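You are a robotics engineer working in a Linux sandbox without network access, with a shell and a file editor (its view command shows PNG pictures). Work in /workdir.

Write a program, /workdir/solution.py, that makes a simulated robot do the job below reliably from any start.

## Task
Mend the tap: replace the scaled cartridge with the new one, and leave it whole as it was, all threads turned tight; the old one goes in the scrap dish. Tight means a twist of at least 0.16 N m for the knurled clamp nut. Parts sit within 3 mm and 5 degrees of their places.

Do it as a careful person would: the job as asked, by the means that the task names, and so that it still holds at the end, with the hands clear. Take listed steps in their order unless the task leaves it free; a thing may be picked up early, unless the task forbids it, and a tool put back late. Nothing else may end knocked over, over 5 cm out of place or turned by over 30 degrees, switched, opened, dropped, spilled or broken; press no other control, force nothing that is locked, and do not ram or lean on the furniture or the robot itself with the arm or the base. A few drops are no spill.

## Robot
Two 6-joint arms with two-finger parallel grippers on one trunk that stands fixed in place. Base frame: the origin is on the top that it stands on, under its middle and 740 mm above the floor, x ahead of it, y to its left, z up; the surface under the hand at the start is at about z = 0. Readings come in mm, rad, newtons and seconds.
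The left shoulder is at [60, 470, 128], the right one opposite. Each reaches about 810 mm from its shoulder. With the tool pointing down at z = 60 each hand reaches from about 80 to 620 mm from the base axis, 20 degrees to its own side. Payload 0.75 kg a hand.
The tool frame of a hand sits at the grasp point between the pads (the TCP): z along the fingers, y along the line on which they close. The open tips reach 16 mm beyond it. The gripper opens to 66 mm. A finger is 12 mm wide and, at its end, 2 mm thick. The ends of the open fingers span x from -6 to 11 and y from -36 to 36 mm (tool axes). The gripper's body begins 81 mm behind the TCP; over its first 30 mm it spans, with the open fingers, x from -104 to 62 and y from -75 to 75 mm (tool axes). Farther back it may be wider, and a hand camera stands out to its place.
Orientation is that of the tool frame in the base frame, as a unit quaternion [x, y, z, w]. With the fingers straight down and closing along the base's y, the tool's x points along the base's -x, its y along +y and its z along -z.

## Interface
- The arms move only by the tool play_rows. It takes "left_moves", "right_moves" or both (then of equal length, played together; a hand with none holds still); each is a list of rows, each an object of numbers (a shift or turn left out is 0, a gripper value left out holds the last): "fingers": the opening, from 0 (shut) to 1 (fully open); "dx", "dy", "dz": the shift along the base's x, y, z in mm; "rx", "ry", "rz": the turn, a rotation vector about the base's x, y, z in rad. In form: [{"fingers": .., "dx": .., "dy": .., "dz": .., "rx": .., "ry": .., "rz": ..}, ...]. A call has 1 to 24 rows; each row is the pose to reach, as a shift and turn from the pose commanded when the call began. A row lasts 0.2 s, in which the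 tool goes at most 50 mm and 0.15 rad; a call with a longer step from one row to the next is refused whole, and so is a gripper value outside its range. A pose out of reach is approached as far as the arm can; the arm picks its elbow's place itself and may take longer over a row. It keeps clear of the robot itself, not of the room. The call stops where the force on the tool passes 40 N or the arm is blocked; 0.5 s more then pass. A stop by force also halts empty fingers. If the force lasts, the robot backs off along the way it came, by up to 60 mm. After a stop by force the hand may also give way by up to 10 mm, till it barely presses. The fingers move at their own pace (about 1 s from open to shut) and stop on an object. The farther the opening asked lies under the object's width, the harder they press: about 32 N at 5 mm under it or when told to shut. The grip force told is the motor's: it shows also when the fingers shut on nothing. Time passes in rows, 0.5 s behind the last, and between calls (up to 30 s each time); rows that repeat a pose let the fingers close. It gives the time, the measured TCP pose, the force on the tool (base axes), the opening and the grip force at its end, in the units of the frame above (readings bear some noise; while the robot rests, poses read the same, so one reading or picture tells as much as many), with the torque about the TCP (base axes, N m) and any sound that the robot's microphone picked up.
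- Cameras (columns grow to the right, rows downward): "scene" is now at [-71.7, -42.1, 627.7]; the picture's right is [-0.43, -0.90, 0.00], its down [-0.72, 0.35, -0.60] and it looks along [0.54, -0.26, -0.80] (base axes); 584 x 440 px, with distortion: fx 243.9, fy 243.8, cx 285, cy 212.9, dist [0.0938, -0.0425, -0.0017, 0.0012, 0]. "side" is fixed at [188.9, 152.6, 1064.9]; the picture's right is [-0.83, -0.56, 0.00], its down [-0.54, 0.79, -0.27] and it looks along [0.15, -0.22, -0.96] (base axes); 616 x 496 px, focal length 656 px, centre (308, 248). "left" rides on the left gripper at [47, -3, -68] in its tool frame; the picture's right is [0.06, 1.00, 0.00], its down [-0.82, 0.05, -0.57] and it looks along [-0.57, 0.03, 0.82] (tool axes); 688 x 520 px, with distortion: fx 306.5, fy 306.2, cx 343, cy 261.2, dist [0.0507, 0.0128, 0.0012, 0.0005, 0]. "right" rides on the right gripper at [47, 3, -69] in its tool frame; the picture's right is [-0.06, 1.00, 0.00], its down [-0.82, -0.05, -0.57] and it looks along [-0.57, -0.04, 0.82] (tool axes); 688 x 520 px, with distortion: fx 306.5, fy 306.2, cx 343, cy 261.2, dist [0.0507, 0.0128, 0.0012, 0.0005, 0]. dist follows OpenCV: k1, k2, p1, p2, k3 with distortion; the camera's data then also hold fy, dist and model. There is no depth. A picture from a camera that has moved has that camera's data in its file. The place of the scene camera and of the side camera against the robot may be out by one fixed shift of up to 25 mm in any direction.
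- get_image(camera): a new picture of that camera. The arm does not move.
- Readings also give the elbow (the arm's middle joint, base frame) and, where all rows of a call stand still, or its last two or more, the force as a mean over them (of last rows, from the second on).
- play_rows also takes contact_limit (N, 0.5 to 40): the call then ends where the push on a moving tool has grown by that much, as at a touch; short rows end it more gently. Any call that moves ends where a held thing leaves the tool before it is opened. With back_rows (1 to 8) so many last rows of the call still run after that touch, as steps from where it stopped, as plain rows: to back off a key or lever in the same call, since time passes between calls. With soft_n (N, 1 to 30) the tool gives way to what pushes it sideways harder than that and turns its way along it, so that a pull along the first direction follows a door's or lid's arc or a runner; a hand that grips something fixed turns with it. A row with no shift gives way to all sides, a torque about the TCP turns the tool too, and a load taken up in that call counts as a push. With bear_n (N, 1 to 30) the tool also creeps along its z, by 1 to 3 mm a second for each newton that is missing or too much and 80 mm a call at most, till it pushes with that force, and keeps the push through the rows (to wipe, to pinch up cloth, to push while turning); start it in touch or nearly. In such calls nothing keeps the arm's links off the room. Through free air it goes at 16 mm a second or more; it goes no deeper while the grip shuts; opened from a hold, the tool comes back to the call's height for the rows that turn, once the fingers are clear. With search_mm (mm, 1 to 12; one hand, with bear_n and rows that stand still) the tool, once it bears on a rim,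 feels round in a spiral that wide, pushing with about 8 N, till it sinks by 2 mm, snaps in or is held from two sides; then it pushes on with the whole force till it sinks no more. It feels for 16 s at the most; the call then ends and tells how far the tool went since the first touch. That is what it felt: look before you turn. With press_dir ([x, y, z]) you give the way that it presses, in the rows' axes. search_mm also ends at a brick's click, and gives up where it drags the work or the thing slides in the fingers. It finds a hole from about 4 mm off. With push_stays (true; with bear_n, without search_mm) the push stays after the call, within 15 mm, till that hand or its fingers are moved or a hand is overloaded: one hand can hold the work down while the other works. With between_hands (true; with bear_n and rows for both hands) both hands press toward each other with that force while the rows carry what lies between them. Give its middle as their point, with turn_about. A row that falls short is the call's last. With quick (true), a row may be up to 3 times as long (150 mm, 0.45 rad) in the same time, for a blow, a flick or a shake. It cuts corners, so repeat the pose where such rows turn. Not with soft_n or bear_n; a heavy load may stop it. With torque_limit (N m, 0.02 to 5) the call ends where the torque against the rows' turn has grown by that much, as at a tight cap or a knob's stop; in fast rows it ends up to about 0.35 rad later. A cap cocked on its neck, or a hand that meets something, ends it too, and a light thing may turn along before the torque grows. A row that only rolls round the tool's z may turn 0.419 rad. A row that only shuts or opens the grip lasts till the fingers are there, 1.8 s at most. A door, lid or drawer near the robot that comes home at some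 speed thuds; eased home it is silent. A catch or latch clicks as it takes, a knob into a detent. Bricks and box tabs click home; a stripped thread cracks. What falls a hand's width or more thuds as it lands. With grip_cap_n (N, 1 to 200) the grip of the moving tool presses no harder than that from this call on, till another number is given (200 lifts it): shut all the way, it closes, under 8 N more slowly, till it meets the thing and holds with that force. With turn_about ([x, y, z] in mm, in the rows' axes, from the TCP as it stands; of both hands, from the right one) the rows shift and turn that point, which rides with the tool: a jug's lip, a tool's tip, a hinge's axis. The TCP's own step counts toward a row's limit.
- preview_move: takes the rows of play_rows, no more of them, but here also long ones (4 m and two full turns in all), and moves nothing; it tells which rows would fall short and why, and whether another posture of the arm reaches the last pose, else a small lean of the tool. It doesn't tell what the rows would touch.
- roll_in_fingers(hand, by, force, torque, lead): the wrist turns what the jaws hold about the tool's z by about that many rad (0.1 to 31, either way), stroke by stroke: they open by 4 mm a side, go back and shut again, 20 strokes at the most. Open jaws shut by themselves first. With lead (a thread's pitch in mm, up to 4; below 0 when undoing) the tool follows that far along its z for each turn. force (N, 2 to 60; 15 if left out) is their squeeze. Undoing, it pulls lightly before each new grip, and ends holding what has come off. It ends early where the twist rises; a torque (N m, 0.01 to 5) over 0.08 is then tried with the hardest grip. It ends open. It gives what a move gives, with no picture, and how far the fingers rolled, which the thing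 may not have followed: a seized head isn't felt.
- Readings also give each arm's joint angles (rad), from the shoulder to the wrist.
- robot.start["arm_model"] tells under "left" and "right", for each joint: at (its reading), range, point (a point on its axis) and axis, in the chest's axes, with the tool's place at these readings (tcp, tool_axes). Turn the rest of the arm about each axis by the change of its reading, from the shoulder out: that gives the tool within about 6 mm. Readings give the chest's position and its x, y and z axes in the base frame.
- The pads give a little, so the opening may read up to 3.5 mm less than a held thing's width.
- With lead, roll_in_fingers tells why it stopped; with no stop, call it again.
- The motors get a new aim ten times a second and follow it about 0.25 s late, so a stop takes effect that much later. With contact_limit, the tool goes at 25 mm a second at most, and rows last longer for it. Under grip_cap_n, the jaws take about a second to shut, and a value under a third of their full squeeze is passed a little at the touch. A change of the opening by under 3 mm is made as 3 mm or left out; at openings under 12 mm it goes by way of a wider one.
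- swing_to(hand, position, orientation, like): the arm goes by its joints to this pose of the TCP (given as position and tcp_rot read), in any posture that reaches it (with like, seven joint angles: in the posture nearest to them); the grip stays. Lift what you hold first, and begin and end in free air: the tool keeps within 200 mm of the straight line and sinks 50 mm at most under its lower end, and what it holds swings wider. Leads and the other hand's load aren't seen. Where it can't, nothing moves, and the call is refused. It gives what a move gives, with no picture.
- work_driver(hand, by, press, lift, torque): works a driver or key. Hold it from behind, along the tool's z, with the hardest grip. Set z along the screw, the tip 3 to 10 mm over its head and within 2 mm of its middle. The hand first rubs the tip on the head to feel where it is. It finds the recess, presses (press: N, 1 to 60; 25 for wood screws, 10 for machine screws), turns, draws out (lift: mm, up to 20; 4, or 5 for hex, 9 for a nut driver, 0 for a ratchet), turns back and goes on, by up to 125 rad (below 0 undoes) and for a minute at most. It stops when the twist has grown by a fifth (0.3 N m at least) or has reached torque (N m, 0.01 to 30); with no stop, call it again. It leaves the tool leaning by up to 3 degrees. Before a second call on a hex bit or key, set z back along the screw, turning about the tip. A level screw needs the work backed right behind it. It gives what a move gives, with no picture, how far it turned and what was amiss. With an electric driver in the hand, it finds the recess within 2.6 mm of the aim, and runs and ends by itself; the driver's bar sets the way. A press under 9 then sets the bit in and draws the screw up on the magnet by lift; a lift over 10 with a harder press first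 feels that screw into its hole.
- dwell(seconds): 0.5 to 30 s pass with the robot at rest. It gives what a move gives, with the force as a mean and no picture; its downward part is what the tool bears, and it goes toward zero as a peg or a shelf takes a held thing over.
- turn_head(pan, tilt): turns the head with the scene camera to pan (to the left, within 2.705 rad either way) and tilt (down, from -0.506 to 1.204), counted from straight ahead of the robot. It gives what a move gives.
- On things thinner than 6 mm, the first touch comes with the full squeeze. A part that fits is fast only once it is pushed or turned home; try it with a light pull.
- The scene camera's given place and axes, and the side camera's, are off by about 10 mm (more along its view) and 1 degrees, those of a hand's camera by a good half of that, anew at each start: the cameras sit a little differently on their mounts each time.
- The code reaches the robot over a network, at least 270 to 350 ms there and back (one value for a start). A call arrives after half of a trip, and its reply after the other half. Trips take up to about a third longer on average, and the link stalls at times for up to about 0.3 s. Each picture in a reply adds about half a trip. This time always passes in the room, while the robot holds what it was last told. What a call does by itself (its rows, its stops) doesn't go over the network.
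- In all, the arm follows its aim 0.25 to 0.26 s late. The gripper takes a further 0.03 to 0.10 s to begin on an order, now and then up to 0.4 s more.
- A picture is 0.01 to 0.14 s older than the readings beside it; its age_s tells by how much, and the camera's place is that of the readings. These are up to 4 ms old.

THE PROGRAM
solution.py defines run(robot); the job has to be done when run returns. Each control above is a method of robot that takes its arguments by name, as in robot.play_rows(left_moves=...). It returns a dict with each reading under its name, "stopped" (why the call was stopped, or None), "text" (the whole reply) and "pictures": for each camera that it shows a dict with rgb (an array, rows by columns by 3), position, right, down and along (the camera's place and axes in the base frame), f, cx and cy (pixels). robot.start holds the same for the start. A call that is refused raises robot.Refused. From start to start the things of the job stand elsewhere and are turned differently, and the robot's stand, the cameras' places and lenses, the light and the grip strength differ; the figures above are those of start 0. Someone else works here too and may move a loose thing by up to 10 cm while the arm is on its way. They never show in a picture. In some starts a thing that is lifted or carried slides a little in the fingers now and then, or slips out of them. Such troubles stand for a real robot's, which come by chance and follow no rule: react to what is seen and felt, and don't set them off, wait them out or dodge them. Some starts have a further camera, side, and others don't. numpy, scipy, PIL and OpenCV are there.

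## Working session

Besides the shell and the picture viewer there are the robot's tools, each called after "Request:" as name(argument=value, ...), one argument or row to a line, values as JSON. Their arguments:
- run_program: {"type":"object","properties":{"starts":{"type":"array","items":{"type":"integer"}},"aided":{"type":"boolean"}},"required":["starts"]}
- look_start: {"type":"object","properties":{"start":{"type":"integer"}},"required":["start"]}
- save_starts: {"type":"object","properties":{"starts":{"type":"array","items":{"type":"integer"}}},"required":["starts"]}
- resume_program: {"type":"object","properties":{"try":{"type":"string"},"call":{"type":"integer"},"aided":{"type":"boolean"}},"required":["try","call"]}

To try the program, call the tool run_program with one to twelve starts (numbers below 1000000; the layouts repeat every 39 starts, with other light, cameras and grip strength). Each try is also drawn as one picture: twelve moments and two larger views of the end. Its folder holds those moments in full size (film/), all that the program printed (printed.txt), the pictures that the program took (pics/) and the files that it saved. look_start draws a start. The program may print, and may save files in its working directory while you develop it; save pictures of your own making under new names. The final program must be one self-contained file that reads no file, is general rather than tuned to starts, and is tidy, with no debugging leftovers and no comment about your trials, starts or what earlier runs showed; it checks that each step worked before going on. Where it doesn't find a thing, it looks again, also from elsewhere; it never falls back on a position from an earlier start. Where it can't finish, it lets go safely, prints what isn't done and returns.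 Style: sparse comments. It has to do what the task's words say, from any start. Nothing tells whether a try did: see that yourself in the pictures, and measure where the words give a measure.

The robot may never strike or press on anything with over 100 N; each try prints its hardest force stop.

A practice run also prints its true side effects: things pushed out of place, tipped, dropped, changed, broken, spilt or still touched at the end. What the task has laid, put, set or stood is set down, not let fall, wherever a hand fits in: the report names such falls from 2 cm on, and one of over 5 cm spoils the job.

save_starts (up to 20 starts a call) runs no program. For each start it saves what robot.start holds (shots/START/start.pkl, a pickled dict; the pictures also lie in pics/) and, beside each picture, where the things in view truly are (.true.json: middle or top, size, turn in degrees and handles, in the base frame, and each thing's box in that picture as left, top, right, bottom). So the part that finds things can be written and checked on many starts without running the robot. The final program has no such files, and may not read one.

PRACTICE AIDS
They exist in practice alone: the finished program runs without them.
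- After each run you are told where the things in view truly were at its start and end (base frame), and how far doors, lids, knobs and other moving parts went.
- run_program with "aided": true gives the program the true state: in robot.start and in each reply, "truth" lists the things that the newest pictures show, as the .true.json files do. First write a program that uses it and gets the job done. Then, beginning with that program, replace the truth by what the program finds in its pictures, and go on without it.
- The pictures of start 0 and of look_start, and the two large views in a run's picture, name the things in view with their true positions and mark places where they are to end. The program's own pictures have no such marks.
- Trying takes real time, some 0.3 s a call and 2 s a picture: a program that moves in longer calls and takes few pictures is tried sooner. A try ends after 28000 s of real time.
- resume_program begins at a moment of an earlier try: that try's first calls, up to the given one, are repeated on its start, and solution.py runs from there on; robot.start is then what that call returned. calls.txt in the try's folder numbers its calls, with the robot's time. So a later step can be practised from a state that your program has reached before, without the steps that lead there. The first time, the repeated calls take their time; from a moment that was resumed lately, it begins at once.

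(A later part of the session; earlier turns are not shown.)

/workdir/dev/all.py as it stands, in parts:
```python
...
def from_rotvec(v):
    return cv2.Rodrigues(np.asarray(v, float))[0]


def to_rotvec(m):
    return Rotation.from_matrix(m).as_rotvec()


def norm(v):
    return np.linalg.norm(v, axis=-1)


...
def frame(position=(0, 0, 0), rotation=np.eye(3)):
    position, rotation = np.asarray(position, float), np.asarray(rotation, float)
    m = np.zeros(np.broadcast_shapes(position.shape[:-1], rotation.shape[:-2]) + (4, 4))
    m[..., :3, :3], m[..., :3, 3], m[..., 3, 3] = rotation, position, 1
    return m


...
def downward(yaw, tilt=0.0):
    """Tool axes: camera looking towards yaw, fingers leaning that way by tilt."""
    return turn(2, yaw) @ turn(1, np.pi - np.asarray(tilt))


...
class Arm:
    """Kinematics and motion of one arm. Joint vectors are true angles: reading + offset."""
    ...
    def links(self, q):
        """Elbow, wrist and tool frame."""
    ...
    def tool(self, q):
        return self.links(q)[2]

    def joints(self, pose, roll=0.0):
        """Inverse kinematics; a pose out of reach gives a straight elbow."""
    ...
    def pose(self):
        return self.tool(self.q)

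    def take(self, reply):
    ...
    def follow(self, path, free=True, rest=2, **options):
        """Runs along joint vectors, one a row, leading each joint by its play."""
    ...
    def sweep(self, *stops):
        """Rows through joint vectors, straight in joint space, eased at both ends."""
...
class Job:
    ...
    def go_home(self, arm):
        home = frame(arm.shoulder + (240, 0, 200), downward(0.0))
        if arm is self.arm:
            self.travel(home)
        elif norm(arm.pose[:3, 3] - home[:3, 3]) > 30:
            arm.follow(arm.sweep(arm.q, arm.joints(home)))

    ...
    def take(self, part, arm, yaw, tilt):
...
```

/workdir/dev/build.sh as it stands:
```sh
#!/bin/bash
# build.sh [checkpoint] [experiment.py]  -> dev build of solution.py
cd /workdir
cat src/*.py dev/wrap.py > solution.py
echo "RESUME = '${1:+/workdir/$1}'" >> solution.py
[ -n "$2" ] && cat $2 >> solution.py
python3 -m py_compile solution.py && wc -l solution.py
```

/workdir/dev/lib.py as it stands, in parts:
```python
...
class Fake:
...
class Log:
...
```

View /workdir/dev/m.png

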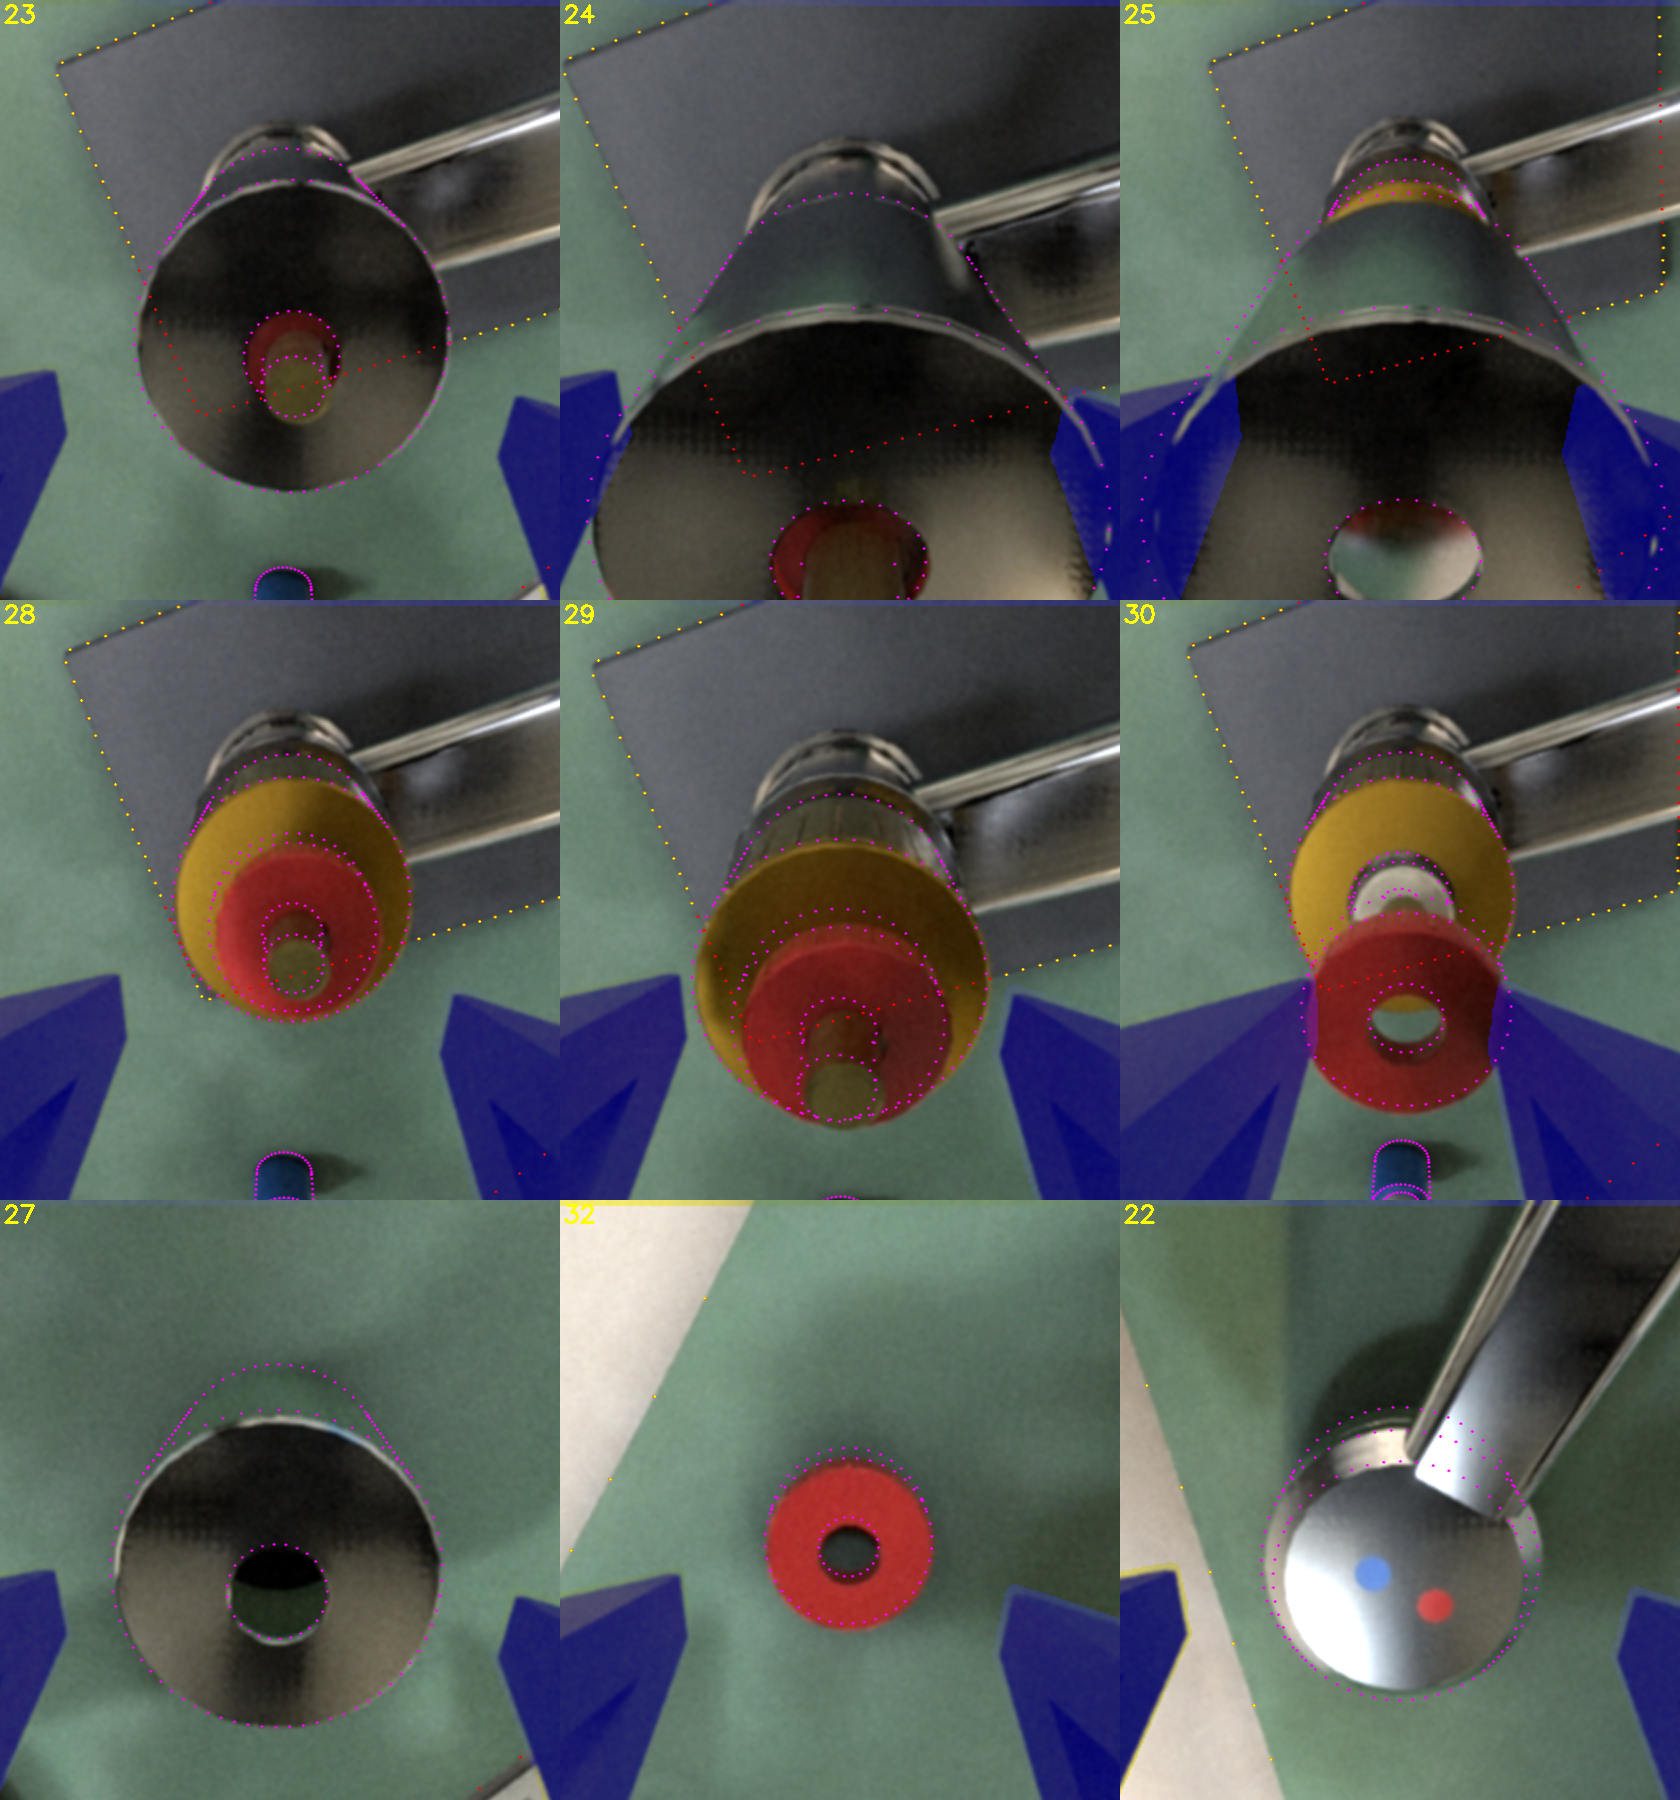

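```bash
cd /workdir/dev && cat > lag.py <<'E'
from lib import *
def lags(G,side):
    a=Arm(Fake(G.start),side);C=a.tool(a.reading);out=[]
    for i,(name,k,r) in enumerate(G.L):
        if name!='play_rows' or side+'_moves' not in k: continue
        q0=a.reading.copy();a.take(r);Q=[]
        for row in k[side+'_moves']:
            P=frame(C[:3,3]+[row['dx'],row['dy'],row['dz']],from_rotvec([row['rx'],row['ry'],row['rz']])@C[:3,:3]);Q.append(a.joints(P,Q[-1][5] if Q else q0[5]))
        C=P
        if r['stopped']: C=a.tool(a.reading)
        out.append((i+1,np.array(Q),q0,a.reading.copy(),a.force,a.moment,a.width,r['stopped']))
    return a,out
if __name__=='__main__':
    G=Log(sys.argv[1]);a,out=lags(G,sys.argv[2])
    np.set_printoptions(precision=1,suppress=True,linewidth=200,formatter={'float':lambda v:f'{v:6.1f}'})
    for i,Q,q0,q,F,M,w,st in out:
        p=a.tool(q)[:3,3]
        print(f'{i:3d} n{len(Q):2d} r{norm((p-a.shoulder)[:2]):4.0f} z{p[2]:4.0f} moved',np.clip((q-q0)*1e3,-99,99),'lead',(Q[-1]-q)*1e3,'F',F)
E
python3 lag.py 012 left
```

```text
  1 n15 r 240 z 331 moved [ -99.0  -99.0   99.0   10.1   -0.4  -99.0] lead [  13.1  -11.4   17.5  -10.1  -10.7    9.4] F [   6.6   -0.2    5.0]
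 24 n17 r 401 z 297 moved [  99.0   99.0  -99.0   17.8  -55.4   19.0] lead [   8.7    2.0   -1.6  -13.7  -10.8    0.0] F [  -5.0    8.7   -6.5]
 26 n20 r 324 z 173 moved [ -99.0  -99.0   99.0   99.0  -99.0  -99.0] lead [   3.2  -17.3   25.2    8.4  -49.4   -5.1] F [   6.0   -4.4    1.2]
 27 n 2 r 324 z 173 moved [  -0.0   -0.8    1.3    0.1   -1.1    0.0] lead [   3.2  -16.5   23.9    8.2  -48.3   -5.1] F [   6.9   -4.6    2.3]
 29 n10 r 435 z 206 moved [ -99.0   99.0  -99.0   99.0   99.0   99.0] lead [  -1.8  -11.7   16.3    3.7  -31.4  -10.3] F [ -11.5    3.5   -3.5]
 31 n20 r 319 z 205 moved [  99.0  -99.0   99.0  -99.0  -99.0   99.0] lead [   6.8    2.0   23.1  -28.4  -28.6   28.3] F [  -0.4   -0.4    3.8]
 33 n20 r 309 z 197 moved [ -99.0  -99.0   99.0   99.0  -99.0   99.0] lead [  13.9    5.0   -0.6  -27.0   -7.0   37.6] F [   4.2   -4.8    3.9]
 34 n 3 r 309 z 197 moved [  -0.6   -0.1    0.1   -1.3    0.1   23.0] lead [  10.1    3.5    0.5  -21.4   -9.9   24.3] F [   2.2   -3.2    0.6]
 36 n20 r 304 z 200 moved [ -99.0   99.0  -99.0   99.0   99.0   99.0] lead [  -2.5   16.8  -10.2   12.5   -2.4  -15.4] F [  -5.2    2.5   -2.1]
 37 n 1 r 304 z 200 moved [   0.0    0.0    0.0    0.0    0.0    1.0] lead [  -2.5   16.8  -10.2   12.5   -2.4  -16.4] F [  -5.1    2.9   -3.1]
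 39 n10 r 447 z 272 moved [  74.7   99.0  -99.0  -99.0   99.0   99.0] lead [   0.6    5.0   -7.0    9.3   -0.5    2.4] F [ -10.4    5.2   -6.4]
 41 n14 r 278 z 218 moved [  99.0  -99.0   99.0  -99.0  -99.0   99.0] lead [ -17.1   -1.5    6.7   15.8  -23.8  -12.3] F [   1.3   -6.4    2.7]
 43 n20 r 441 z 246 moved [ -99.0   99.0  -99.0   99.0   99.0  -99.0] lead [   4.6    2.5   -3.3  -14.7  -11.4    2.9] F [  -6.0    9.6   -5.6]
 44 n 8 r 462 z 205 moved [ -59.4   99.0  -38.5   72.3  -23.4  -99.0] lead [   6.2  -23.7   10.5  -19.0  -20.8    4.9] F [   8.1  -11.9    4.2]
 45 n 3 r 462 z 205 moved [   0.0    0.0    0.0    0.0    0.0    0.0] lead [   6.2  -23.7   10.5  -19.0  -20.8    4.9] F [   8.9  -13.0    4.4]
 47 n 3 r 462 z 211 moved [   5.6  -21.6   13.3  -10.8  -16.3   -2.0] lead [   9.0  -33.6   20.8  -22.6  -28.8    5.3] F [   8.3  -11.7    3.0]
 48 n 6 r 460 z 180 moved [  -0.6  -23.0   99.0   -0.3  -99.0    4.0] lead [   1.9  -28.0   12.1  -15.1  -20.0    3.8] F [   9.0  -13.2    2.7]
 50 n 3 r 461 z 180 moved [  -3.1    0.2   -0.7   -0.0   -0.8   -6.0] lead [   5.0  -28.2   12.9  -15.1  -19.3    9.8] F [   6.9  -10.0    0.8]
 51 n 6 r 460 z 205 moved [   1.3    0.1  -81.0    1.7   80.8    2.0] lead [   3.6   -6.4    4.7  -16.8  -20.9    5.5] F [  -7.0    9.8   -5.4]
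 53 n16 r 275 z  68 moved [ -99.0  -99.0   99.0   -4.4  -99.0  -99.0] lead [  10.0    6.1   11.4  -17.7  -28.4   18.1] F [   0.1   -0.7    3.1]
 55 n 6 r 274 z  34 moved [  14.6   79.0   50.2    8.7  -99.0   12.0] lead [  10.5   14.7    4.2  -19.8  -29.0   19.4] F [   0.7   -0.6    3.2]
 56 n 7 r 276 z  28 moved [  -4.8   19.2    3.9   -5.9  -24.1  -11.0] lead [   5.2   23.9    3.1  -25.0  -35.7   19.3] F [  -2.1    0.6   12.7]
 57 n 2 r 275 z  28 moved [  -1.0    0.1   -0.2    0.5    1.8   -8.0] lead [   8.7    5.2   -0.9  -23.1  -28.7   25.1] F [   2.6   -2.4   -3.8]
 58 n 3 r 275 z  28 moved [  -0.3   -0.1    0.2   -0.2    0.2    1.0] lead [   9.0    5.3   -1.1  -23.0  -28.9   24.1] F [   1.1   -1.7   -3.0]
 59 n 6 r 275 z  64 moved [  -7.0  -85.0  -50.1    3.5   99.0  -12.0] lead [  15.9   -1.3   -6.4  -24.1  -24.8   28.0] F [   0.8   -0.5   -6.2]
 61 n16 r 463 z 193 moved [  99.0   99.0  -99.0  -17.7   99.0   99.0] lead [   5.2   12.2  -22.9  -14.7    5.9   10.8] F [  -7.0   10.8   -4.6]
 62 n 3 r 463 z 193 moved [   0.0    0.0    0.0    0.0    0.0    0.0] lead [   5.2   12.2  -22.9  -14.7    5.9   10.8] F [  -7.1   10.9   -4.7]
 64 n 3 r 461 z 195 moved [ -10.7  -12.9   14.9   15.7   -5.5    7.0] lead [   1.6  -19.9   -5.3  -10.1   -4.5    7.7] F [   9.1  -13.1    3.6]
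 65 n 3 r 460 z 200 moved [   1.7  -14.1    4.0    1.9   -5.2   -2.0] lead [   6.5  -18.8   -3.0  -11.8   -4.4    0.7] F [   9.3  -13.4    3.9]
 66 n 8 r 458 z 149 moved [   1.6   -2.9   99.0   -3.8  -99.0   -3.0] lead [   4.9    8.9    1.5  -15.5  -12.1    4.3] F [   0.6   -1.0    3.8]
 67 n 3 r 461 z 144 moved [  -3.1   11.3   -1.1    2.0  -13.4    1.0] lead [   1.1   10.5  -10.4  -11.0   -4.1    9.9] F [  -1.8    2.5    2.0]
 68 n 3 r 461 z 144 moved [  -0.4   -0.2    0.4    1.8    2.4    0.0] lead [   8.0   10.6  -10.7  -12.7    5.7    9.7] F [  -0.9    1.2    0.9]
 69 n 3 r 459 z 143 moved [   2.8    2.5   -0.2   -5.1    9.5    2.0] lead [   6.9    8.1  -10.4  -15.3    0.4    7.6] F [  -0.2    0.6    1.4]
 70 n 3 r 460 z 142 moved [  -4.0   -0.1    0.0    5.4   -8.4   -3.0] lead [   4.7    8.2  -10.4  -13.0   -1.8    3.8] F [  -0.2   -0.4    2.2]
 71 n 3 r 458 z 143 moved [   4.3    0.1   -0.3   -5.3   10.2    0.0] lead [   8.5    8.1  -10.1  -15.5   -3.4   10.0] F [  -3.6    5.2   -0.8]
 72 n 3 r 460 z 143 moved [  -1.3    0.1    0.1    4.9   -6.5    3.0] lead [   3.3    8.0  -10.2  -12.8   -8.8    8.4] F [  -3.6    4.7    0.2]
 74 n 3 r 460 z 143 moved [  -1.9    0.1   -0.1    2.1   -0.1   -2.0] lead [   5.1    8.0  -10.1  -14.8   -8.7   10.4] F [  -4.2    5.6    0.3]
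 75 n14 r 460 z 224 moved [  -0.3    0.9  -99.0   -2.1   99.0    4.0] lead [   5.5   11.7  -23.0  -12.9    6.8    0.8] F [  -7.2   10.3   -5.5]
 77 n16 r 410 z  90 moved [ -99.0  -99.0   99.0   12.5  -99.0  -99.0] lead [   8.5    8.4    0.6  -16.1  -12.7   10.9] F [   0.8   -0.4    3.4]
 79 n 6 r 410 z  58 moved [   4.7   44.4   48.0   -5.2  -89.5    4.0] lead [  14.5   13.0   -3.6  -27.6  -15.0   23.4] F [   1.2   -0.4    3.1]
 80 n 7 r 411 z  53 moved [   6.1    7.7    6.6  -11.9  -19.6   12.0] lead [   9.1   22.3   -4.0  -21.4  -20.6   17.4] F [  -2.9    2.2   11.9]
 81 n 2 r 412 z  53 moved [   2.9    0.8   -0.5   -6.1    0.2    7.0] lead [   9.0    3.0   -8.6  -19.6  -12.6   14.4] F [   1.0    0.2    0.1]
 82 n 3 r 412 z  53 moved [   0.0    0.0    0.0    0.0    0.0    0.0] lead [   9.0    3.0   -8.6  -19.6  -12.6   14.4] F [  -0.5    0.3   -0.2]
 83 n 7 r 412 z  95 moved [   0.6  -50.4  -75.0   -6.7   99.0    3.0] lead [   8.7  -15.7  -13.8  -15.1   -5.7   11.2] F [   1.6   -0.6   -5.1]
 85 n15 r 463 z 200 moved [  99.0   99.0  -99.0    8.6   99.0   99.0] lead [   9.4    5.7  -11.0  -16.7   -0.3    7.1] F [  -5.8    8.9   -3.6]
 86 n 3 r 464 z 200 moved [   1.8    2.8   -5.0   -3.1    3.1    0.0] lead [   7.6    2.9   -6.0  -13.6   -3.4    7.1] F [  -3.1    5.0   -1.6]
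 88 n 3 r 460 z 196 moved [  -5.0  -11.2   32.6    5.5  -17.8   -4.0] lead [   2.5  -21.9    2.6  -12.5   -5.2    5.6] F [   9.0  -12.9    3.6]
 89 n 5 r 457 z 168 moved [  -3.0  -14.6   99.0    3.0  -99.0    4.0] lead [   4.3  -16.6   -5.5  -11.5   -5.1   11.5] F [   8.6  -12.8    2.5]
 90 n 3 r 460 z 167 moved [   4.1   -0.6    1.6    1.6  -16.1    0.0] lead [   6.4  -16.0   -6.9  -12.0    0.3    5.3] F [   8.5  -11.8    1.9]
 91 n 3 r 458 z 169 moved [  -6.2    0.6   -6.8    0.4   15.8   -2.0] lead [   4.3    9.6  -23.0  -12.2    6.7    5.9] F [  -5.7    7.6   -3.7]
 92 n 3 r 460 z 169 moved [   5.1    9.0  -14.1    0.0    8.5    3.0] lead [   7.5    7.4  -14.1  -18.4   -0.6    8.9] F [  -6.2    8.7   -2.8]
 93 n 3 r 460 z 166 moved [  -5.9    0.6    8.4   -2.4   -8.8   -5.0] lead [   6.3  -14.3   -2.5  -16.9   -4.5    6.8] F [   6.3   -9.2    2.2]
 94 n 3 r 458 z 165 moved [   9.0   -3.3    8.7    0.0   -2.1    7.0] lead [   6.5  -13.6  -11.5  -10.3    4.5    8.0] F [   8.8  -12.7    1.7]
 95 n 3 r 460 z 169 moved [  -6.9    0.2  -13.0    2.1    7.7   -7.0] lead [   3.0  -13.4  -18.1  -10.8    0.2    5.7] F [   0.8   -1.7   -3.7]
 97 n 3 r 461 z 171 moved [  -2.6    0.2   -7.2    3.7    1.8   -2.0] lead [   5.7  -13.6  -11.0  -14.5   -1.5    7.7] F [   3.8   -5.6   -1.0]
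 98 n 7 r 462 z 207 moved [   1.2    1.5  -99.0   -3.5   99.0    0.0] lead [   4.4    7.6  -11.6  -11.1   -0.8    6.1] F [  -6.7    9.9   -5.0]
100 n14 r 537 z  63 moved [  99.0   99.0  -99.0   -0.2  -99.0   99.0] lead [   2.3   15.7  -23.0   -8.9    9.1    4.2] F [   0.3   -1.0    3.5]
102 n 5 r 539 z  35 moved [ -10.7   27.4   41.7    3.7  -75.0   -4.0] lead [   3.3   18.6  -29.9  -11.8   14.9    7.5] F [  -0.0   -0.9    3.1]
103 n 7 r 539 z  31 moved [   8.2    7.2    2.6   -5.9   -9.6    4.0] lead [   6.4   23.7  -29.8  -12.9   11.0    9.6] F [   1.9   -3.9    8.2]
104 n 2 r 539 z  31 moved [  -0.0    1.0   -4.3   -0.0    6.2    0.0] lead [   5.9    8.4  -31.4  -14.5   11.5   10.0] F [  -5.2   12.0   -0.9]
105 n 3 r 540 z  31 moved [   0.7   -0.1    0.2    0.2   -4.8    0.0] lead [   5.2    8.5  -31.6  -14.7   16.3   10.0] F [   0.0    0.4    0.5]
106 n 6 r 540 z  59 moved [   2.1   -8.3  -78.1   -5.0   99.0    3.0] lead [   3.1  -17.1  -34.2   -9.7   14.0    5.5] F [   1.5   -3.0   -5.7]
```

```bash
cd /workdir/dev && cat > lag2.py <<'E'
from lag import *
from scipy.optimize import least_squares
def jac(a,q):
    T=a.tool(q);N=a.tool(q+1e-5*np.eye(6))
    return np.c_[(N[:,:3,3]-T[:3,3])/1000,to_rotvec(N[:,:3,:3]@T[:3,:3].T)]/1e-5
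def feats(a,q):
    def h(q):
        e,w,t=a.links(q);return np.stack([e[...,2],w[...,2],t[...,2,3]-w[...,2],t[...,2,0]*100],-1)/1000
    return (h(q+1e-5*np.eye(6))-h(q))/1e-5
def ana(run,side,show=True):
    G=Log(run);a,out=lags(G,side)
    k=[i for i,o in enumerate(out) if o[-1]];out=out[:k[0]] if k else out
    q=np.array([o[3] for o in out]);C=a.tool(np.array([o[1][-1] for o in out]))
    tau=np.array([jac(a,o[3])@np.r_[o[4],o[5]] for o in out]);Gf=np.array([feats(a,o[3]) for o in out])
    def lead(v): return a.joints(frame(C[:,:3,3]+v[:3],C[:,:3,:3]@from_rotvec(v[3:6]/100)),q[:,5])-q
    def res(v): return ((lead(v)+(tau-Gf@v[12:16])*v[6:12]/1000)*1e3).ravel()
    r=least_squares(res,np.r_[np.zeros(6),np.full(6,5.),np.zeros(4)],loss='soft_l1');v=r.x
    print(run,side,'init',v[:6],'mrad/Nm',v[6:12],'grav',v[12:16],'rms',r.fun.reshape(-1,6).std(0))
    if show:
        np.set_printoptions(precision=1,suppress=True,linewidth=200,formatter={'float':lambda v:f'{v:6.1f}'})
        for o,l,t in zip(out,lead(v),tau):
            p=a.tool(o[3])[:3,3];print(f'{o[0]:3d} r{norm((p-a.shoulder)[:2]):4.0f} z{p[2]:4.0f} moved',np.clip((o[3]-o[2])*1e3,-99,99),'lead',l*1e3,'tau*10',-t*10)
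    return a,out,lead(v),tau
if __name__=='__main__':
    for r,s in(('011_start0','right'),('011_start0','left'),('011_start22','right'),('011_start10','left'),('012','right')): ana(r,s,False)
    ana('012','left')
E
python3 lag2.py
```

```text
011_start0 right init [-0.8  -0.65  6.78 -1.53 -1.24 -0.35] mrad/Nm [ 3.45  2.55  3.4   1.15 -0.89 -2.46] grav [-31.87   6.71  30.43 -21.79] rms [2.52 6.77 3.83 3.52 4.37 3.49]
011_start0 left init [-0.78  0.17  5.07  0.19 -1.09  0.13] mrad/Nm [ 0.03  2.68  3.23  0.52 -1.79  0.59] grav [  9.91   2.27   7.57 -43.89] rms [1.71 8.58 2.84 2.7  4.96 3.02]
011_start22 right init [-0.18 -0.91  7.47 -1.51 -0.75 -0.06] mrad/Nm [ 1.56  3.36  3.    3.74 -0.86 32.4 ] grav [-38.03  12.4   14.78   2.45] rms [2.21 8.04 5.32 3.31 5.42 4.57]
011_start10 left init [ 0.27 -0.02  3.08  1.05 -0.48  0.45] mrad/Nm [-4.41 -0.    1.88  4.17 -1.67 -3.03] grav [70245.15    17.21     6.34    15.99] rms [2.92 3.4  3.61 1.96 4.33 2.36]
012 right init [ 0.95  0.51  5.52 -2.08 -0.62 -0.06] mrad/Nm [-0.81 -0.    3.15  2.85  0.35 -6.37] grav [1472775.09      17.28      10.84      24.84] rms [3.05 6.63 6.27 3.54 6.4  3.5 ]
012 left init [-1.27  1.19  6.31  1.33 -1.12  0.13] mrad/Nm [ 1.75  3.02  1.71  6.13 -0.18 41.82] grav [-12.14  12.88   6.02  -0.96] rms [ 2.33 10.69  4.64  2.56  4.4   3.34]
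  1 r 240 z 331 moved [ -99.0  -99.0   99.0   10.1   -0.4  -99.0] lead [  -3.4  -15.2   -1.5    4.3    1.1   -3.5] tau*10 [  -0.8    0.2   22.4   -0.2   14.8    0.1]
 24 r 401 z 297 moved [  99.0   99.0  -99.0   17.8  -55.4   19.0] lead [   3.2   -6.1  -11.9    0.3   -3.6   -2.6] tau*10 [   1.6   -9.9  -31.2    1.8  -20.9   -0.1]
 26 r 324 z 173 moved [ -99.0  -99.0   99.0   99.0  -99.0  -99.0] lead [   0.7  -18.9    0.7    1.1   -6.6    2.8] tau*10 [   2.6   -1.5   21.6   -1.4   12.5    0.3]
 27 r 324 z 173 moved [  -0.0   -0.8    1.3    0.1   -1.1    0.0] lead [   0.7  -18.2   -0.6    1.0   -5.5    2.8] tau*10 [   4.1    1.4   27.4   -1.4   14.7    0.4]
 29 r 435 z 206 moved [ -99.0   99.0  -99.0   99.0   99.0   99.0] lead [  -2.4   -4.5  -13.5    6.8    5.9   -0.4] tau*10 [ -11.5   -3.7  -26.9    4.3  -19.3   -0.1]
 31 r 319 z 205 moved [  99.0  -99.0   99.0  -99.0  -99.0   99.0] lead [   2.9   -1.4   -1.1   -7.7    0.5    3.0] tau*10 [  -0.7    9.5   11.1    2.3   -0.9   -0.1]
 33 r 309 z 197 moved [ -99.0  -99.0   99.0   99.0  -99.0   99.0] lead [   3.5  -11.7   -6.4   -4.2    2.5   12.1] tau*10 [   1.1    5.8   27.7    1.5   12.9    0.2]
 34 r 309 z 197 moved [  -0.6   -0.1    0.1   -1.3    0.1   23.0] lead [  -0.1  -13.3   -5.2    1.2   -0.5   -0.9] tau*10 [  -0.7   -1.1   11.0   -0.2    7.3   -0.0]
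 36 r 304 z 200 moved [ -99.0   99.0  -99.0   99.0   99.0   99.0] lead [  -1.0   -4.2  -13.1    5.6   -0.3   -0.9] tau*10 [  -5.5   -1.8  -20.0    3.6  -11.6    0.4]
 37 r 304 z 200 moved [   0.0    0.0    0.0    0.0    0.0    1.0] lead [  -1.0   -4.2  -13.1    5.6   -0.3   -1.9] tau*10 [  -4.5   -5.1  -23.8    5.0  -12.3    0.1]
 39 r 447 z 272 moved [  74.7   99.0  -99.0  -99.0   99.0   99.0] lead [   2.8   -8.9   -9.8    1.2   -0.9    8.1] tau*10 [  -9.0   -9.1  -30.8    1.6  -21.2    0.3]
 41 r 278 z 218 moved [  99.0  -99.0   99.0  -99.0  -99.0   99.0] lead [   0.9  -12.9   -0.5   -3.1   -4.9    1.0] tau*10 [  -4.5   -0.7   20.7    2.2   11.5   -0.3]
 43 r 441 z 246 moved [ -99.0   99.0  -99.0   99.0   99.0  -99.0] lead [  -1.8   -3.6  -16.4    2.0    2.5   -2.9] tau*10 [   1.1  -10.6  -32.3    0.1  -21.6    0.1]
 44 r 462 z 205 moved [ -59.4   99.0  -38.5   72.3  -23.4  -99.0] lead [  -0.3  -25.8   -7.4   -1.9    1.4   -0.2] tau*10 [  -0.8    6.2   34.0   -1.3   25.5   -0.0]
 45 r 462 z 205 moved [   0.0    0.0    0.0    0.0    0.0    0.0] lead [  -0.3  -25.8   -7.4   -1.9    1.4   -0.2] tau*10 [  -0.9    5.6   36.7   -1.1   28.1    0.2]
 47 r 462 z 211 moved [   5.6  -21.6   13.3  -10.8  -16.3   -2.0] lead [   2.4  -35.4    2.1   -5.3   -6.2   -0.6] tau*10 [   0.2    1.2   31.9   -0.4   27.6    0.1]
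 48 r 460 z 180 moved [  -0.6  -23.0   99.0   -0.3  -99.0    4.0] lead [  -4.8  -32.4   -2.2    2.0    1.0   -4.1] tau*10 [  -0.7    2.1   38.2   -0.8   29.4    0.0]
 50 r 461 z 180 moved [  -3.1    0.2   -0.7   -0.0   -0.8   -6.0] lead [  -1.7  -32.7   -1.5    2.1    1.7    1.9] tau*10 [  -0.2   -0.5   29.1    0.4   26.4   -0.3]
 51 r 460 z 205 moved [   1.3    0.1  -81.0    1.7   80.8    2.0] lead [  -3.0   -9.4  -11.9    0.3    0.9   -0.9] tau*10 [  -0.6  -14.3  -35.9   -1.5  -22.2    0.3]
 53 r 275 z  68 moved [ -99.0  -99.0   99.0   -4.4  -99.0  -99.0] lead [  -1.4   -9.5    3.5    2.1   -0.9   -5.5] tau*10 [  -0.9    6.9    7.9   -1.2   -0.9   -0.2]
 55 r 274 z  34 moved [  14.6   79.0   50.2    8.7  -99.0   12.0] lead [  -0.8   -3.5   -0.9    1.8   -1.6   -7.0] tau*10 [   0.4    7.5    8.5    0.5   -0.6   -0.1]
 56 r 276 z  28 moved [  -4.8   19.2    3.9   -5.9  -24.1  -11.0] lead [  -6.0    5.2   -1.6   -2.7   -8.3   -8.2] tau*10 [  -2.2   28.9   15.7   -3.1   -8.9   -0.8]
 57 r 275 z  28 moved [  -1.0    0.1   -0.2    0.5    1.8   -8.0] lead [  -2.5  -13.1   -6.0   -0.9   -1.1   -2.2] tau*10 [   1.4   -8.4    4.5   -0.2    5.9   -0.5]
 58 r 275 z  28 moved [  -0.3   -0.1    0.2   -0.2    0.2    1.0] lead [  -2.2  -13.0   -6.2   -0.7   -1.3   -3.2] tau*10 [  -0.7   -3.6    4.3   -1.1    6.9   -0.2]
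 59 r 275 z  64 moved [  -7.0  -85.0  -50.1    3.5   99.0  -12.0] lead [   4.7  -16.6  -14.5   -4.0    2.8    4.2] tau*10 [  -0.2  -14.2   -9.3    1.5    4.4    0.8]
 61 r 463 z 193 moved [  99.0   99.0  -99.0  -17.7   99.0   99.0] lead [   0.2   -1.9  -22.1   -1.0    8.6    5.7] tau*10 [   1.9  -10.7  -34.7   -0.1  -22.8    0.3]
 62 r 463 z 193 moved [   0.0    0.0    0.0    0.0    0.0    0.0] lead [   0.2   -1.9  -22.1   -1.0    8.6    5.7] tau*10 [   1.9  -11.0  -35.3   -0.9  -23.2    0.0]
 64 r 461 z 195 moved [ -10.7  -12.9   14.9   15.7   -5.5    7.0] lead [  -3.5  -33.5   -5.6    3.6   -1.3    2.6] tau*10 [  -0.6    3.7   37.8    0.7   29.3   -0.1]
 65 r 460 z 200 moved [   1.7  -14.1    4.0    1.9   -5.2   -2.0] lead [   1.3  -32.1   -3.9    2.1   -0.8   -4.5] tau*10 [  -0.0    3.7   38.6    1.1   29.8   -0.3]
 66 r 458 z 149 moved [   1.6   -2.9   99.0   -3.8  -99.0   -3.0] lead [  -0.3   -7.7    5.8   -1.7  -10.4   -3.5] tau*10 [  -0.5   14.5   11.2   -0.6   -0.4    0.1]
 67 r 461 z 144 moved [  -3.1   11.3   -1.1    2.0  -13.4    1.0] lead [  -4.0   -6.3   -5.5    2.8   -2.8    2.1] tau*10 [  -0.6    7.9   -3.3    0.9   -8.1    0.2]
 68 r 461 z 144 moved [  -0.4   -0.2    0.4    1.8    2.4    0.0] lead [   2.9   -6.1   -6.0    0.9    7.1    2.1] tau*10 [  -0.6    5.7    0.4    0.6   -1.7    0.1]
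 69 r 459 z 143 moved [   2.8    2.5   -0.2   -5.1    9.5    2.0] lead [   1.8   -8.6   -5.7   -1.6    1.8   -0.0] tau*10 [   0.2    6.2    2.2   -0.3   -1.8    0.4]
 70 r 460 z 142 moved [  -4.0   -0.1    0.0    5.4   -8.4   -3.0] lead [  -0.4   -8.5   -5.6    0.8   -0.3   -3.9] tau*10 [  -1.9    7.5    4.2    0.1   -2.4    0.1]
 71 r 458 z 143 moved [   4.3    0.1   -0.3   -5.3   10.2    0.0] lead [   3.4   -8.6   -5.4   -1.8   -2.0    2.3] tau*10 [   0.1   -0.4  -15.1   -0.7  -10.3    0.1]
 72 r 460 z 143 moved [  -1.3    0.1    0.1    4.9   -6.5    3.0] lead [  -1.9   -8.7   -5.3    0.9   -7.5    0.7] tau*10 [  -1.5   -0.9  -16.1    0.3  -14.3    0.1]
 74 r 460 z 143 moved [  -1.9    0.1   -0.1    2.1   -0.1   -2.0] lead [   0.0   -8.7   -5.2   -1.1   -7.4    2.7] tau*10 [  -1.1    2.1  -16.0    1.3  -14.3    0.1]
 75 r 460 z 224 moved [  -0.3    0.9  -99.0   -2.1   99.0    4.0] lead [   0.3   -0.5  -25.3    1.0   10.8   -3.0] tau*10 [   0.7  -11.2  -33.4    0.3  -22.4   -0.3]
 77 r 410 z  90 moved [ -99.0  -99.0   99.0   12.5  -99.0  -99.0] lead [  -0.7   -6.3   -0.0    1.5   -0.5   -5.2] tau*10 [  -0.3   11.9    9.6    0.6   -0.9    0.3]
 79 r 410 z  58 moved [   4.7   44.4   48.0   -5.2  -89.5    4.0] lead [   5.4   -3.3   -1.8   -9.3   -3.9    5.3] tau*10 [   0.9   11.2    9.6   -0.3   -0.4   -0.1]
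 80 r 411 z  53 moved [   6.1    7.7    6.6  -11.9  -19.6   12.0] lead [   0.1    5.7   -1.6   -2.8  -10.0   -1.3] tau*10 [   2.8   42.8   14.9   -0.3  -11.6   -0.4]
 81 r 412 z  53 moved [   2.9    0.8   -0.5   -6.1    0.2    7.0] lead [  -0.1  -13.4   -6.8   -0.8   -1.7   -4.3] tau*10 [   2.8    0.1    2.0    1.3    0.6   -0.1]
 82 r 412 z  53 moved [   0.0    0.0    0.0    0.0    0.0    0.0] lead [  -0.1  -13.4   -6.8   -0.8   -1.7   -4.3] tau*10 [   0.1   -1.3   -2.7    0.1   -1.2    0.1]
 83 r 412 z  95 moved [   0.6  -50.4  -75.0   -6.7   99.0    3.0] lead [  -0.4  -29.8  -15.6    2.7    6.4   -4.9] tau*10 [   1.6  -18.3   -6.6   -0.7    6.0   -0.6]
 85 r 463 z 200 moved [  99.0   99.0  -99.0    8.6   99.0   99.0] lead [   4.4   -8.1  -10.8   -2.9    2.7    2.0] tau*10 [   1.5   -7.1  -27.8    1.3  -19.2   -0.1]
 86 r 464 z 200 moved [   1.8    2.8   -5.0   -3.1    3.1    0.0] lead [   2.6  -10.9   -5.8    0.2   -0.5    2.0] tau*10 [   0.6   -4.8  -16.7    0.1  -12.9    0.7]
 88 r 460 z 196 moved [  -5.0  -11.2   32.6    5.5  -17.8   -4.0] lead [  -2.7  -35.3    2.0    1.3   -1.7    0.2] tau*10 [  -0.6    3.8   37.5   -0.7   28.8    0.3]
 89 r 457 z 168 moved [  -3.0  -14.6   99.0    3.0  -99.0    4.0] lead [  -0.9  -31.7   -3.6    2.2   -2.5    4.7] tau*10 [  -1.9    2.7   38.1    0.4   28.1    0.3]
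 90 r 460 z 167 moved [   4.1   -0.6    1.6    1.6  -16.1    0.0] lead [   1.2  -31.0   -5.0    1.9    2.9   -1.6] tau*10 [   1.4    0.8   34.7    1.7   26.4   -0.4]
 91 r 458 z 169 moved [  -6.2    0.6   -6.8    0.4   15.8   -2.0] lead [  -0.8   -5.7  -20.5    1.5    9.0   -0.7] tau*10 [  -1.3  -10.8  -28.9    0.0  -16.4   -0.1]
 92 r 460 z 169 moved [   5.1    9.0  -14.1    0.0    8.5    3.0] lead [   2.4   -8.0  -11.4   -4.7    1.5    2.3] tau*10 [  -0.8   -8.0  -30.5   -0.6  -20.6    0.3]
 93 r 460 z 166 moved [  -5.9    0.6    8.4   -2.4   -8.8   -5.0] lead [   1.1  -29.5   -0.4   -3.1   -2.0   -0.0] tau*10 [  -0.5    3.5   28.0    0.4   19.5   -0.2]
 94 r 458 z 165 moved [   9.0   -3.3    8.7    0.0   -2.1    7.0] lead [   1.3  -28.8   -9.5    3.4    7.0    1.4] tau*10 [  -0.1    0.6   37.1    1.0   29.2    0.2]
 95 r 460 z 169 moved [  -6.9    0.2  -13.0    2.1    7.7   -7.0] lead [  -2.2  -28.2  -16.5    3.1    2.9   -0.9] tau*10 [  -0.7  -19.0   -8.1   -0.3    2.7   -0.7]
 97 r 461 z 171 moved [  -2.6    0.2   -7.2    3.7    1.8   -2.0] lead [   0.4  -28.4   -9.3   -0.7    1.2    1.1] tau*10 [  -1.0   -9.8    9.1   -0.9   11.3    0.2]
 98 r 462 z 207 moved [   1.2    1.5  -99.0   -3.5   99.0    0.0] lead [  -0.8   -5.8  -12.1    2.8    2.6    1.1] tau*10 [   1.0  -11.2  -33.2   -0.4  -21.1    0.1]
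100 r 537 z  63 moved [  99.0   99.0  -99.0   -0.2  -99.0   99.0] lead [  -0.2   -8.7    0.1    1.8   -3.4   -0.7] tau*10 [  -0.4   17.2   10.5    0.6   -0.2   -0.1]
102 r 539 z  35 moved [ -10.7   27.4   41.7    3.7  -75.0   -4.0] lead [   0.8   -6.7   -4.7   -0.9    1.3    1.9] tau*10 [  -2.0   15.4    8.8    0.2   -0.9    0.1]
103 r 539 z  31 moved [   8.2    7.2    2.6   -5.9   -9.6    4.0] lead [   3.9   -1.9   -3.9   -2.1   -3.1    3.9] tau*10 [   2.5   45.9   32.4    0.8    5.5   -0.3]
104 r 539 z  31 moved [  -0.0    1.0   -4.3   -0.0    6.2    0.0] lead [   3.4  -16.8   -6.3   -3.7   -2.2    4.3] tau*10 [  -3.5  -15.4  -35.2   -2.3  -23.9   -0.2]
105 r 540 z  31 moved [   0.7   -0.1    0.2    0.2   -4.8    0.0] lead [   2.7  -16.7   -6.5   -3.9    2.6    4.3] tau*10 [   0.6    3.6    1.9   -0.4    0.7    0.1]
106 r 540 z  59 moved [   2.1   -8.3  -78.1   -5.0   99.0    3.0] lead [   0.7  -41.3  -11.3    1.0    1.5    0.9] tau*10 [   1.8  -26.0   -5.7    0.2    9.9    0.1]
```

```bash
cd /workdir && cat > dev/x1.py <<'E'

def _run(robot):
    job=Job(robot);REC.job=job
    for b in job.arms: job.go_home(b)
    a=job.arms[0]
    P=frame((330,100,300),downward(-0.9));a.follow(a.sweep(a.q,a.joints(P)))
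    def mv(d,n=1,rest=1,tag=''):
        q0=a.q;p0=a.pose
        rows=[dict(dx=d[0]*t,dy=d[1]*t,dz=d[2]*t) for t in list(np.arange(1,n+1)/n)+[1]*rest]
        r=robot.play_rows(left_moves=rows);a.take(r)
        print(tag,np.array(d),'p',a.pose[:3,3]-P[:3,3],'dq',((a.q-q0)*1e3).round(1),'F',a.force,a.moment)
    for i in range(4): mv((0,0,-40.),5,2,'A');mv((0,0,40.),5,2,'A')
    for i in range(2): mv((0,0,-40.),1,0,'B');mv((0,0,40.),1,0,'B')
    for i in range(2): mv((0,0,-40.),20,2,'C');mv((0,0,40.),20,2,'C')
    mv((0,0,-20.),4)
    for i in range(14): mv((0,0,-1.),1,1,'z')
    t=np.array([.81,.59,0]);r=np.array([.59,-.81,0])
    for s in (1,-1):
        for i in range(10): mv(s*.5*t,1,1,'t')
    for s in (1,-1):
        for i in range(12): mv(s*.5*r,1,1,'r')
E
dev/build.sh "" dev/x1.py
```

```text
1087 solution.py
```

Request:
run_program(
  starts=[1],
  aided=true,
)

```text
start 1: the program ran to its end; ended at 134 s after 78 calls; force stops 0; side effects: none; picture: runs/013_start1/film.png
truly, at the start (base frame, mm): mixer tap body middle [339.0, 115.0, 62.0], turned -124.0 degrees; new cartridge middle [427.0, -55.0, 45.0], turned 37.0 degrees; chrome shroud middle [321.0, 88.0, 129.0], turned -124.0 degrees; tap lever middle [341.0, 118.0, 179.0], turned -124.0 degrees; scrap dish top [285.0, -200.0, 12.0], turned -90.0 degrees; scrap dish middle [285.0, -200.0, 19.0], turned -90.0 degrees; green work board middle [365.0, 50.0, 4.0], turned -90.0 degrees; leaflet middle [635.0, 50.0, 133.0], turned -90.0 degrees
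truly, at the end (base frame, mm): mixer tap body middle [339.0, 115.0, 62.0], turned -124.0 degrees; new cartridge middle [427.0, -55.0, 45.0], turned 37.0 degrees; chrome shroud middle [321.0, 88.0, 129.0], turned -124.0 degrees; tap lever middle [341.0, 118.0, 179.0], turned -124.0 degrees; scrap dish top [285.0, -200.0, 12.0], turned -90.0 degrees; green work board middle [365.0, 50.0, 4.0], turned -90.0 degrees; peg tray middle [340.0, -460.0, 15.0], turned -90.0 degrees; peg middle [225.0, -450.0, 8.0], turned -100.0 degrees; leaflet middle [635.0, 50.0, 133.0], turned -90.0 degrees; scrap dish middle [285.0, -200.0, 19.0], turned -90.0 degrees
  ] p [  0.89  -4.88 -46.61] dq [ 0.3  0.1 -6.5  0.1  2.5  0. ] F [-2.1  4.  -6.2] [-0.21 -0.08 -0.02]
r [ 0.29 -0.41  0.  ] p [  0.88  -4.96 -46.43] dq [ 0.1 -0.2 -0.3  0.  -0.2  0. ] F [-2.9  4.1 -5.5] [-0.17 -0.06  0.04]
r [ 0.29 -0.41  0.  ] p [  1.29  -5.39 -43.12] dq [ -0.2   0.1 -11.7  -0.1   4.2   0. ] F [-2.5  2.6 -2.2] [-0.06  0.03 -0.02]
r [ 0.29 -0.41  0.  ] p [  1.33  -5.44 -42.98] dq [-0.   0.4 -1.1  0.   0.6  0. ] F [-4.3  5.4 -3.6] [-0.08  0.06 -0.02]
r [ 0.29 -0.41  0.  ] p [  1.33  -5.44 -42.98] dq [0. 0. 0. 0. 0. 0.] F [-3.4  4.4 -4.1] [-0.07 -0.02 -0.02]
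r [ 0.29 -0.41  0.  ] p [  1.76  -5.96 -41.9 ] dq [-0.1  0.1 -3.9 -0.  -1.   0. ] F [-7.2 10.4 -7. ] [-0.2  -0.09  0.01]
r [ 0.29 -0.41  0.  ] p [  1.76  -5.96 -41.9 ] dq [0. 0. 0. 0. 0. 0.] F [-7.  10.5 -7.1] [-0.2  -0.09 -0.02]
r [ 0.29 -0.41  0.  ] p [  1.8   -6.01 -41.77] dq [-0.   0.4 -1.1  0.   0.6  1. ] F [-7.9 11.2 -6.6] [-0.12 -0.03 -0.04]
r [ 0.29 -0.41  0.  ] p [  2.61  -7.3  -40.42] dq [  0.2   8.  -17.7   0.1   8.    0. ] F [-7.9 11.2 -7.3] [-0.22 -0.06 -0.01]
r [-0.29  0.41 -0.  ] p [  2.56  -7.24 -40.47] dq [ 0.  -0.6  1.2  0.  -0.7  0. ] F [-0.3  0.   1.7] [ 0.11  0.13 -0.05]
r [-0.29  0.41 -0.  ] p [  2.56  -7.24 -40.47] dq [0. 0. 0. 0. 0. 0.] F [-0.5  1.2  0.2] [-0.07  0.03 -0.01]
r [-0.29  0.41 -0.  ] p [  2.56  -7.24 -40.47] dq [0. 0. 0. 0. 0. 0.] F [0.2 2.  0.7] [-0.08  0.03 -0.05]
r [-0.29  0.41 -0.  ] p [  2.58  -6.9  -42.88] dq [-0.4 -0.5  9.2 -0.2 -4.4 -1. ] F [ 5.6 -6.4  5.3] [ 0.15  0.16 -0.03]
r [-0.29  0.41 -0.  ] p [  2.58  -6.9  -42.88] dq [0. 0. 0. 0. 0. 0.] F [ 4.8 -7.8  5.9] [ 0.14  0.2  -0.05]
r [-0.29  0.41 -0.  ] p [  2.25  -6.37 -45.43] dq [-0.1 -0.8 10.1 -0.  -3.4  0. ] F [  8.  -10.6   5.8] [0.15 0.16 0.01]
r [-0.29  0.41 -0.  ] p [  2.18  -6.31 -46.6 ] dq [ 0.   0.3  3.6  0.  -1.6  0. ] F [  8.4 -10.8   6.2] [ 0.18  0.17 -0.03]
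r [-0.29  0.41 -0.  ] p [  1.89  -6.29 -48.  ] dq [ 0.4 -0.   4.9  0.2 -2.1  0. ] F [  9.  -13.3   6.9] [ 0.11  0.2  -0.01]
r [-0.29  0.41 -0.  ] p [  1.89  -6.29 -48.  ] dq [0. 0. 0. 0. 0. 0.] F [  9.4 -12.3   5.9] [ 0.18  0.17 -0.03]
r [-0.29  0.41 -0.  ] p [  1.77  -5.61 -50.3 ] dq [-0.6 -1.9 11.1 -0.2 -5.   0. ] F [  7.9 -10.6   5.1] [ 0.04  0.09 -0.01]
r [-0.29  0.41 -0.  ] p [  1.77  -5.61 -50.3 ] dq [0. 0. 0. 0. 0. 0.] F [ 8.1 -9.5  3.2] [ 0.01  0.07 -0.03]
r [-0.29  0.41 -0.  ] p [  1.18  -5.18 -49.61] dq [ 0.4 -3.2  2.7  0.2 -0.2  0. ] F [ 10.6 -14.6   7.7] [ 0.14  0.13 -0.02]
real 121 cpu 1 calls 78 pics 0 t 134
```

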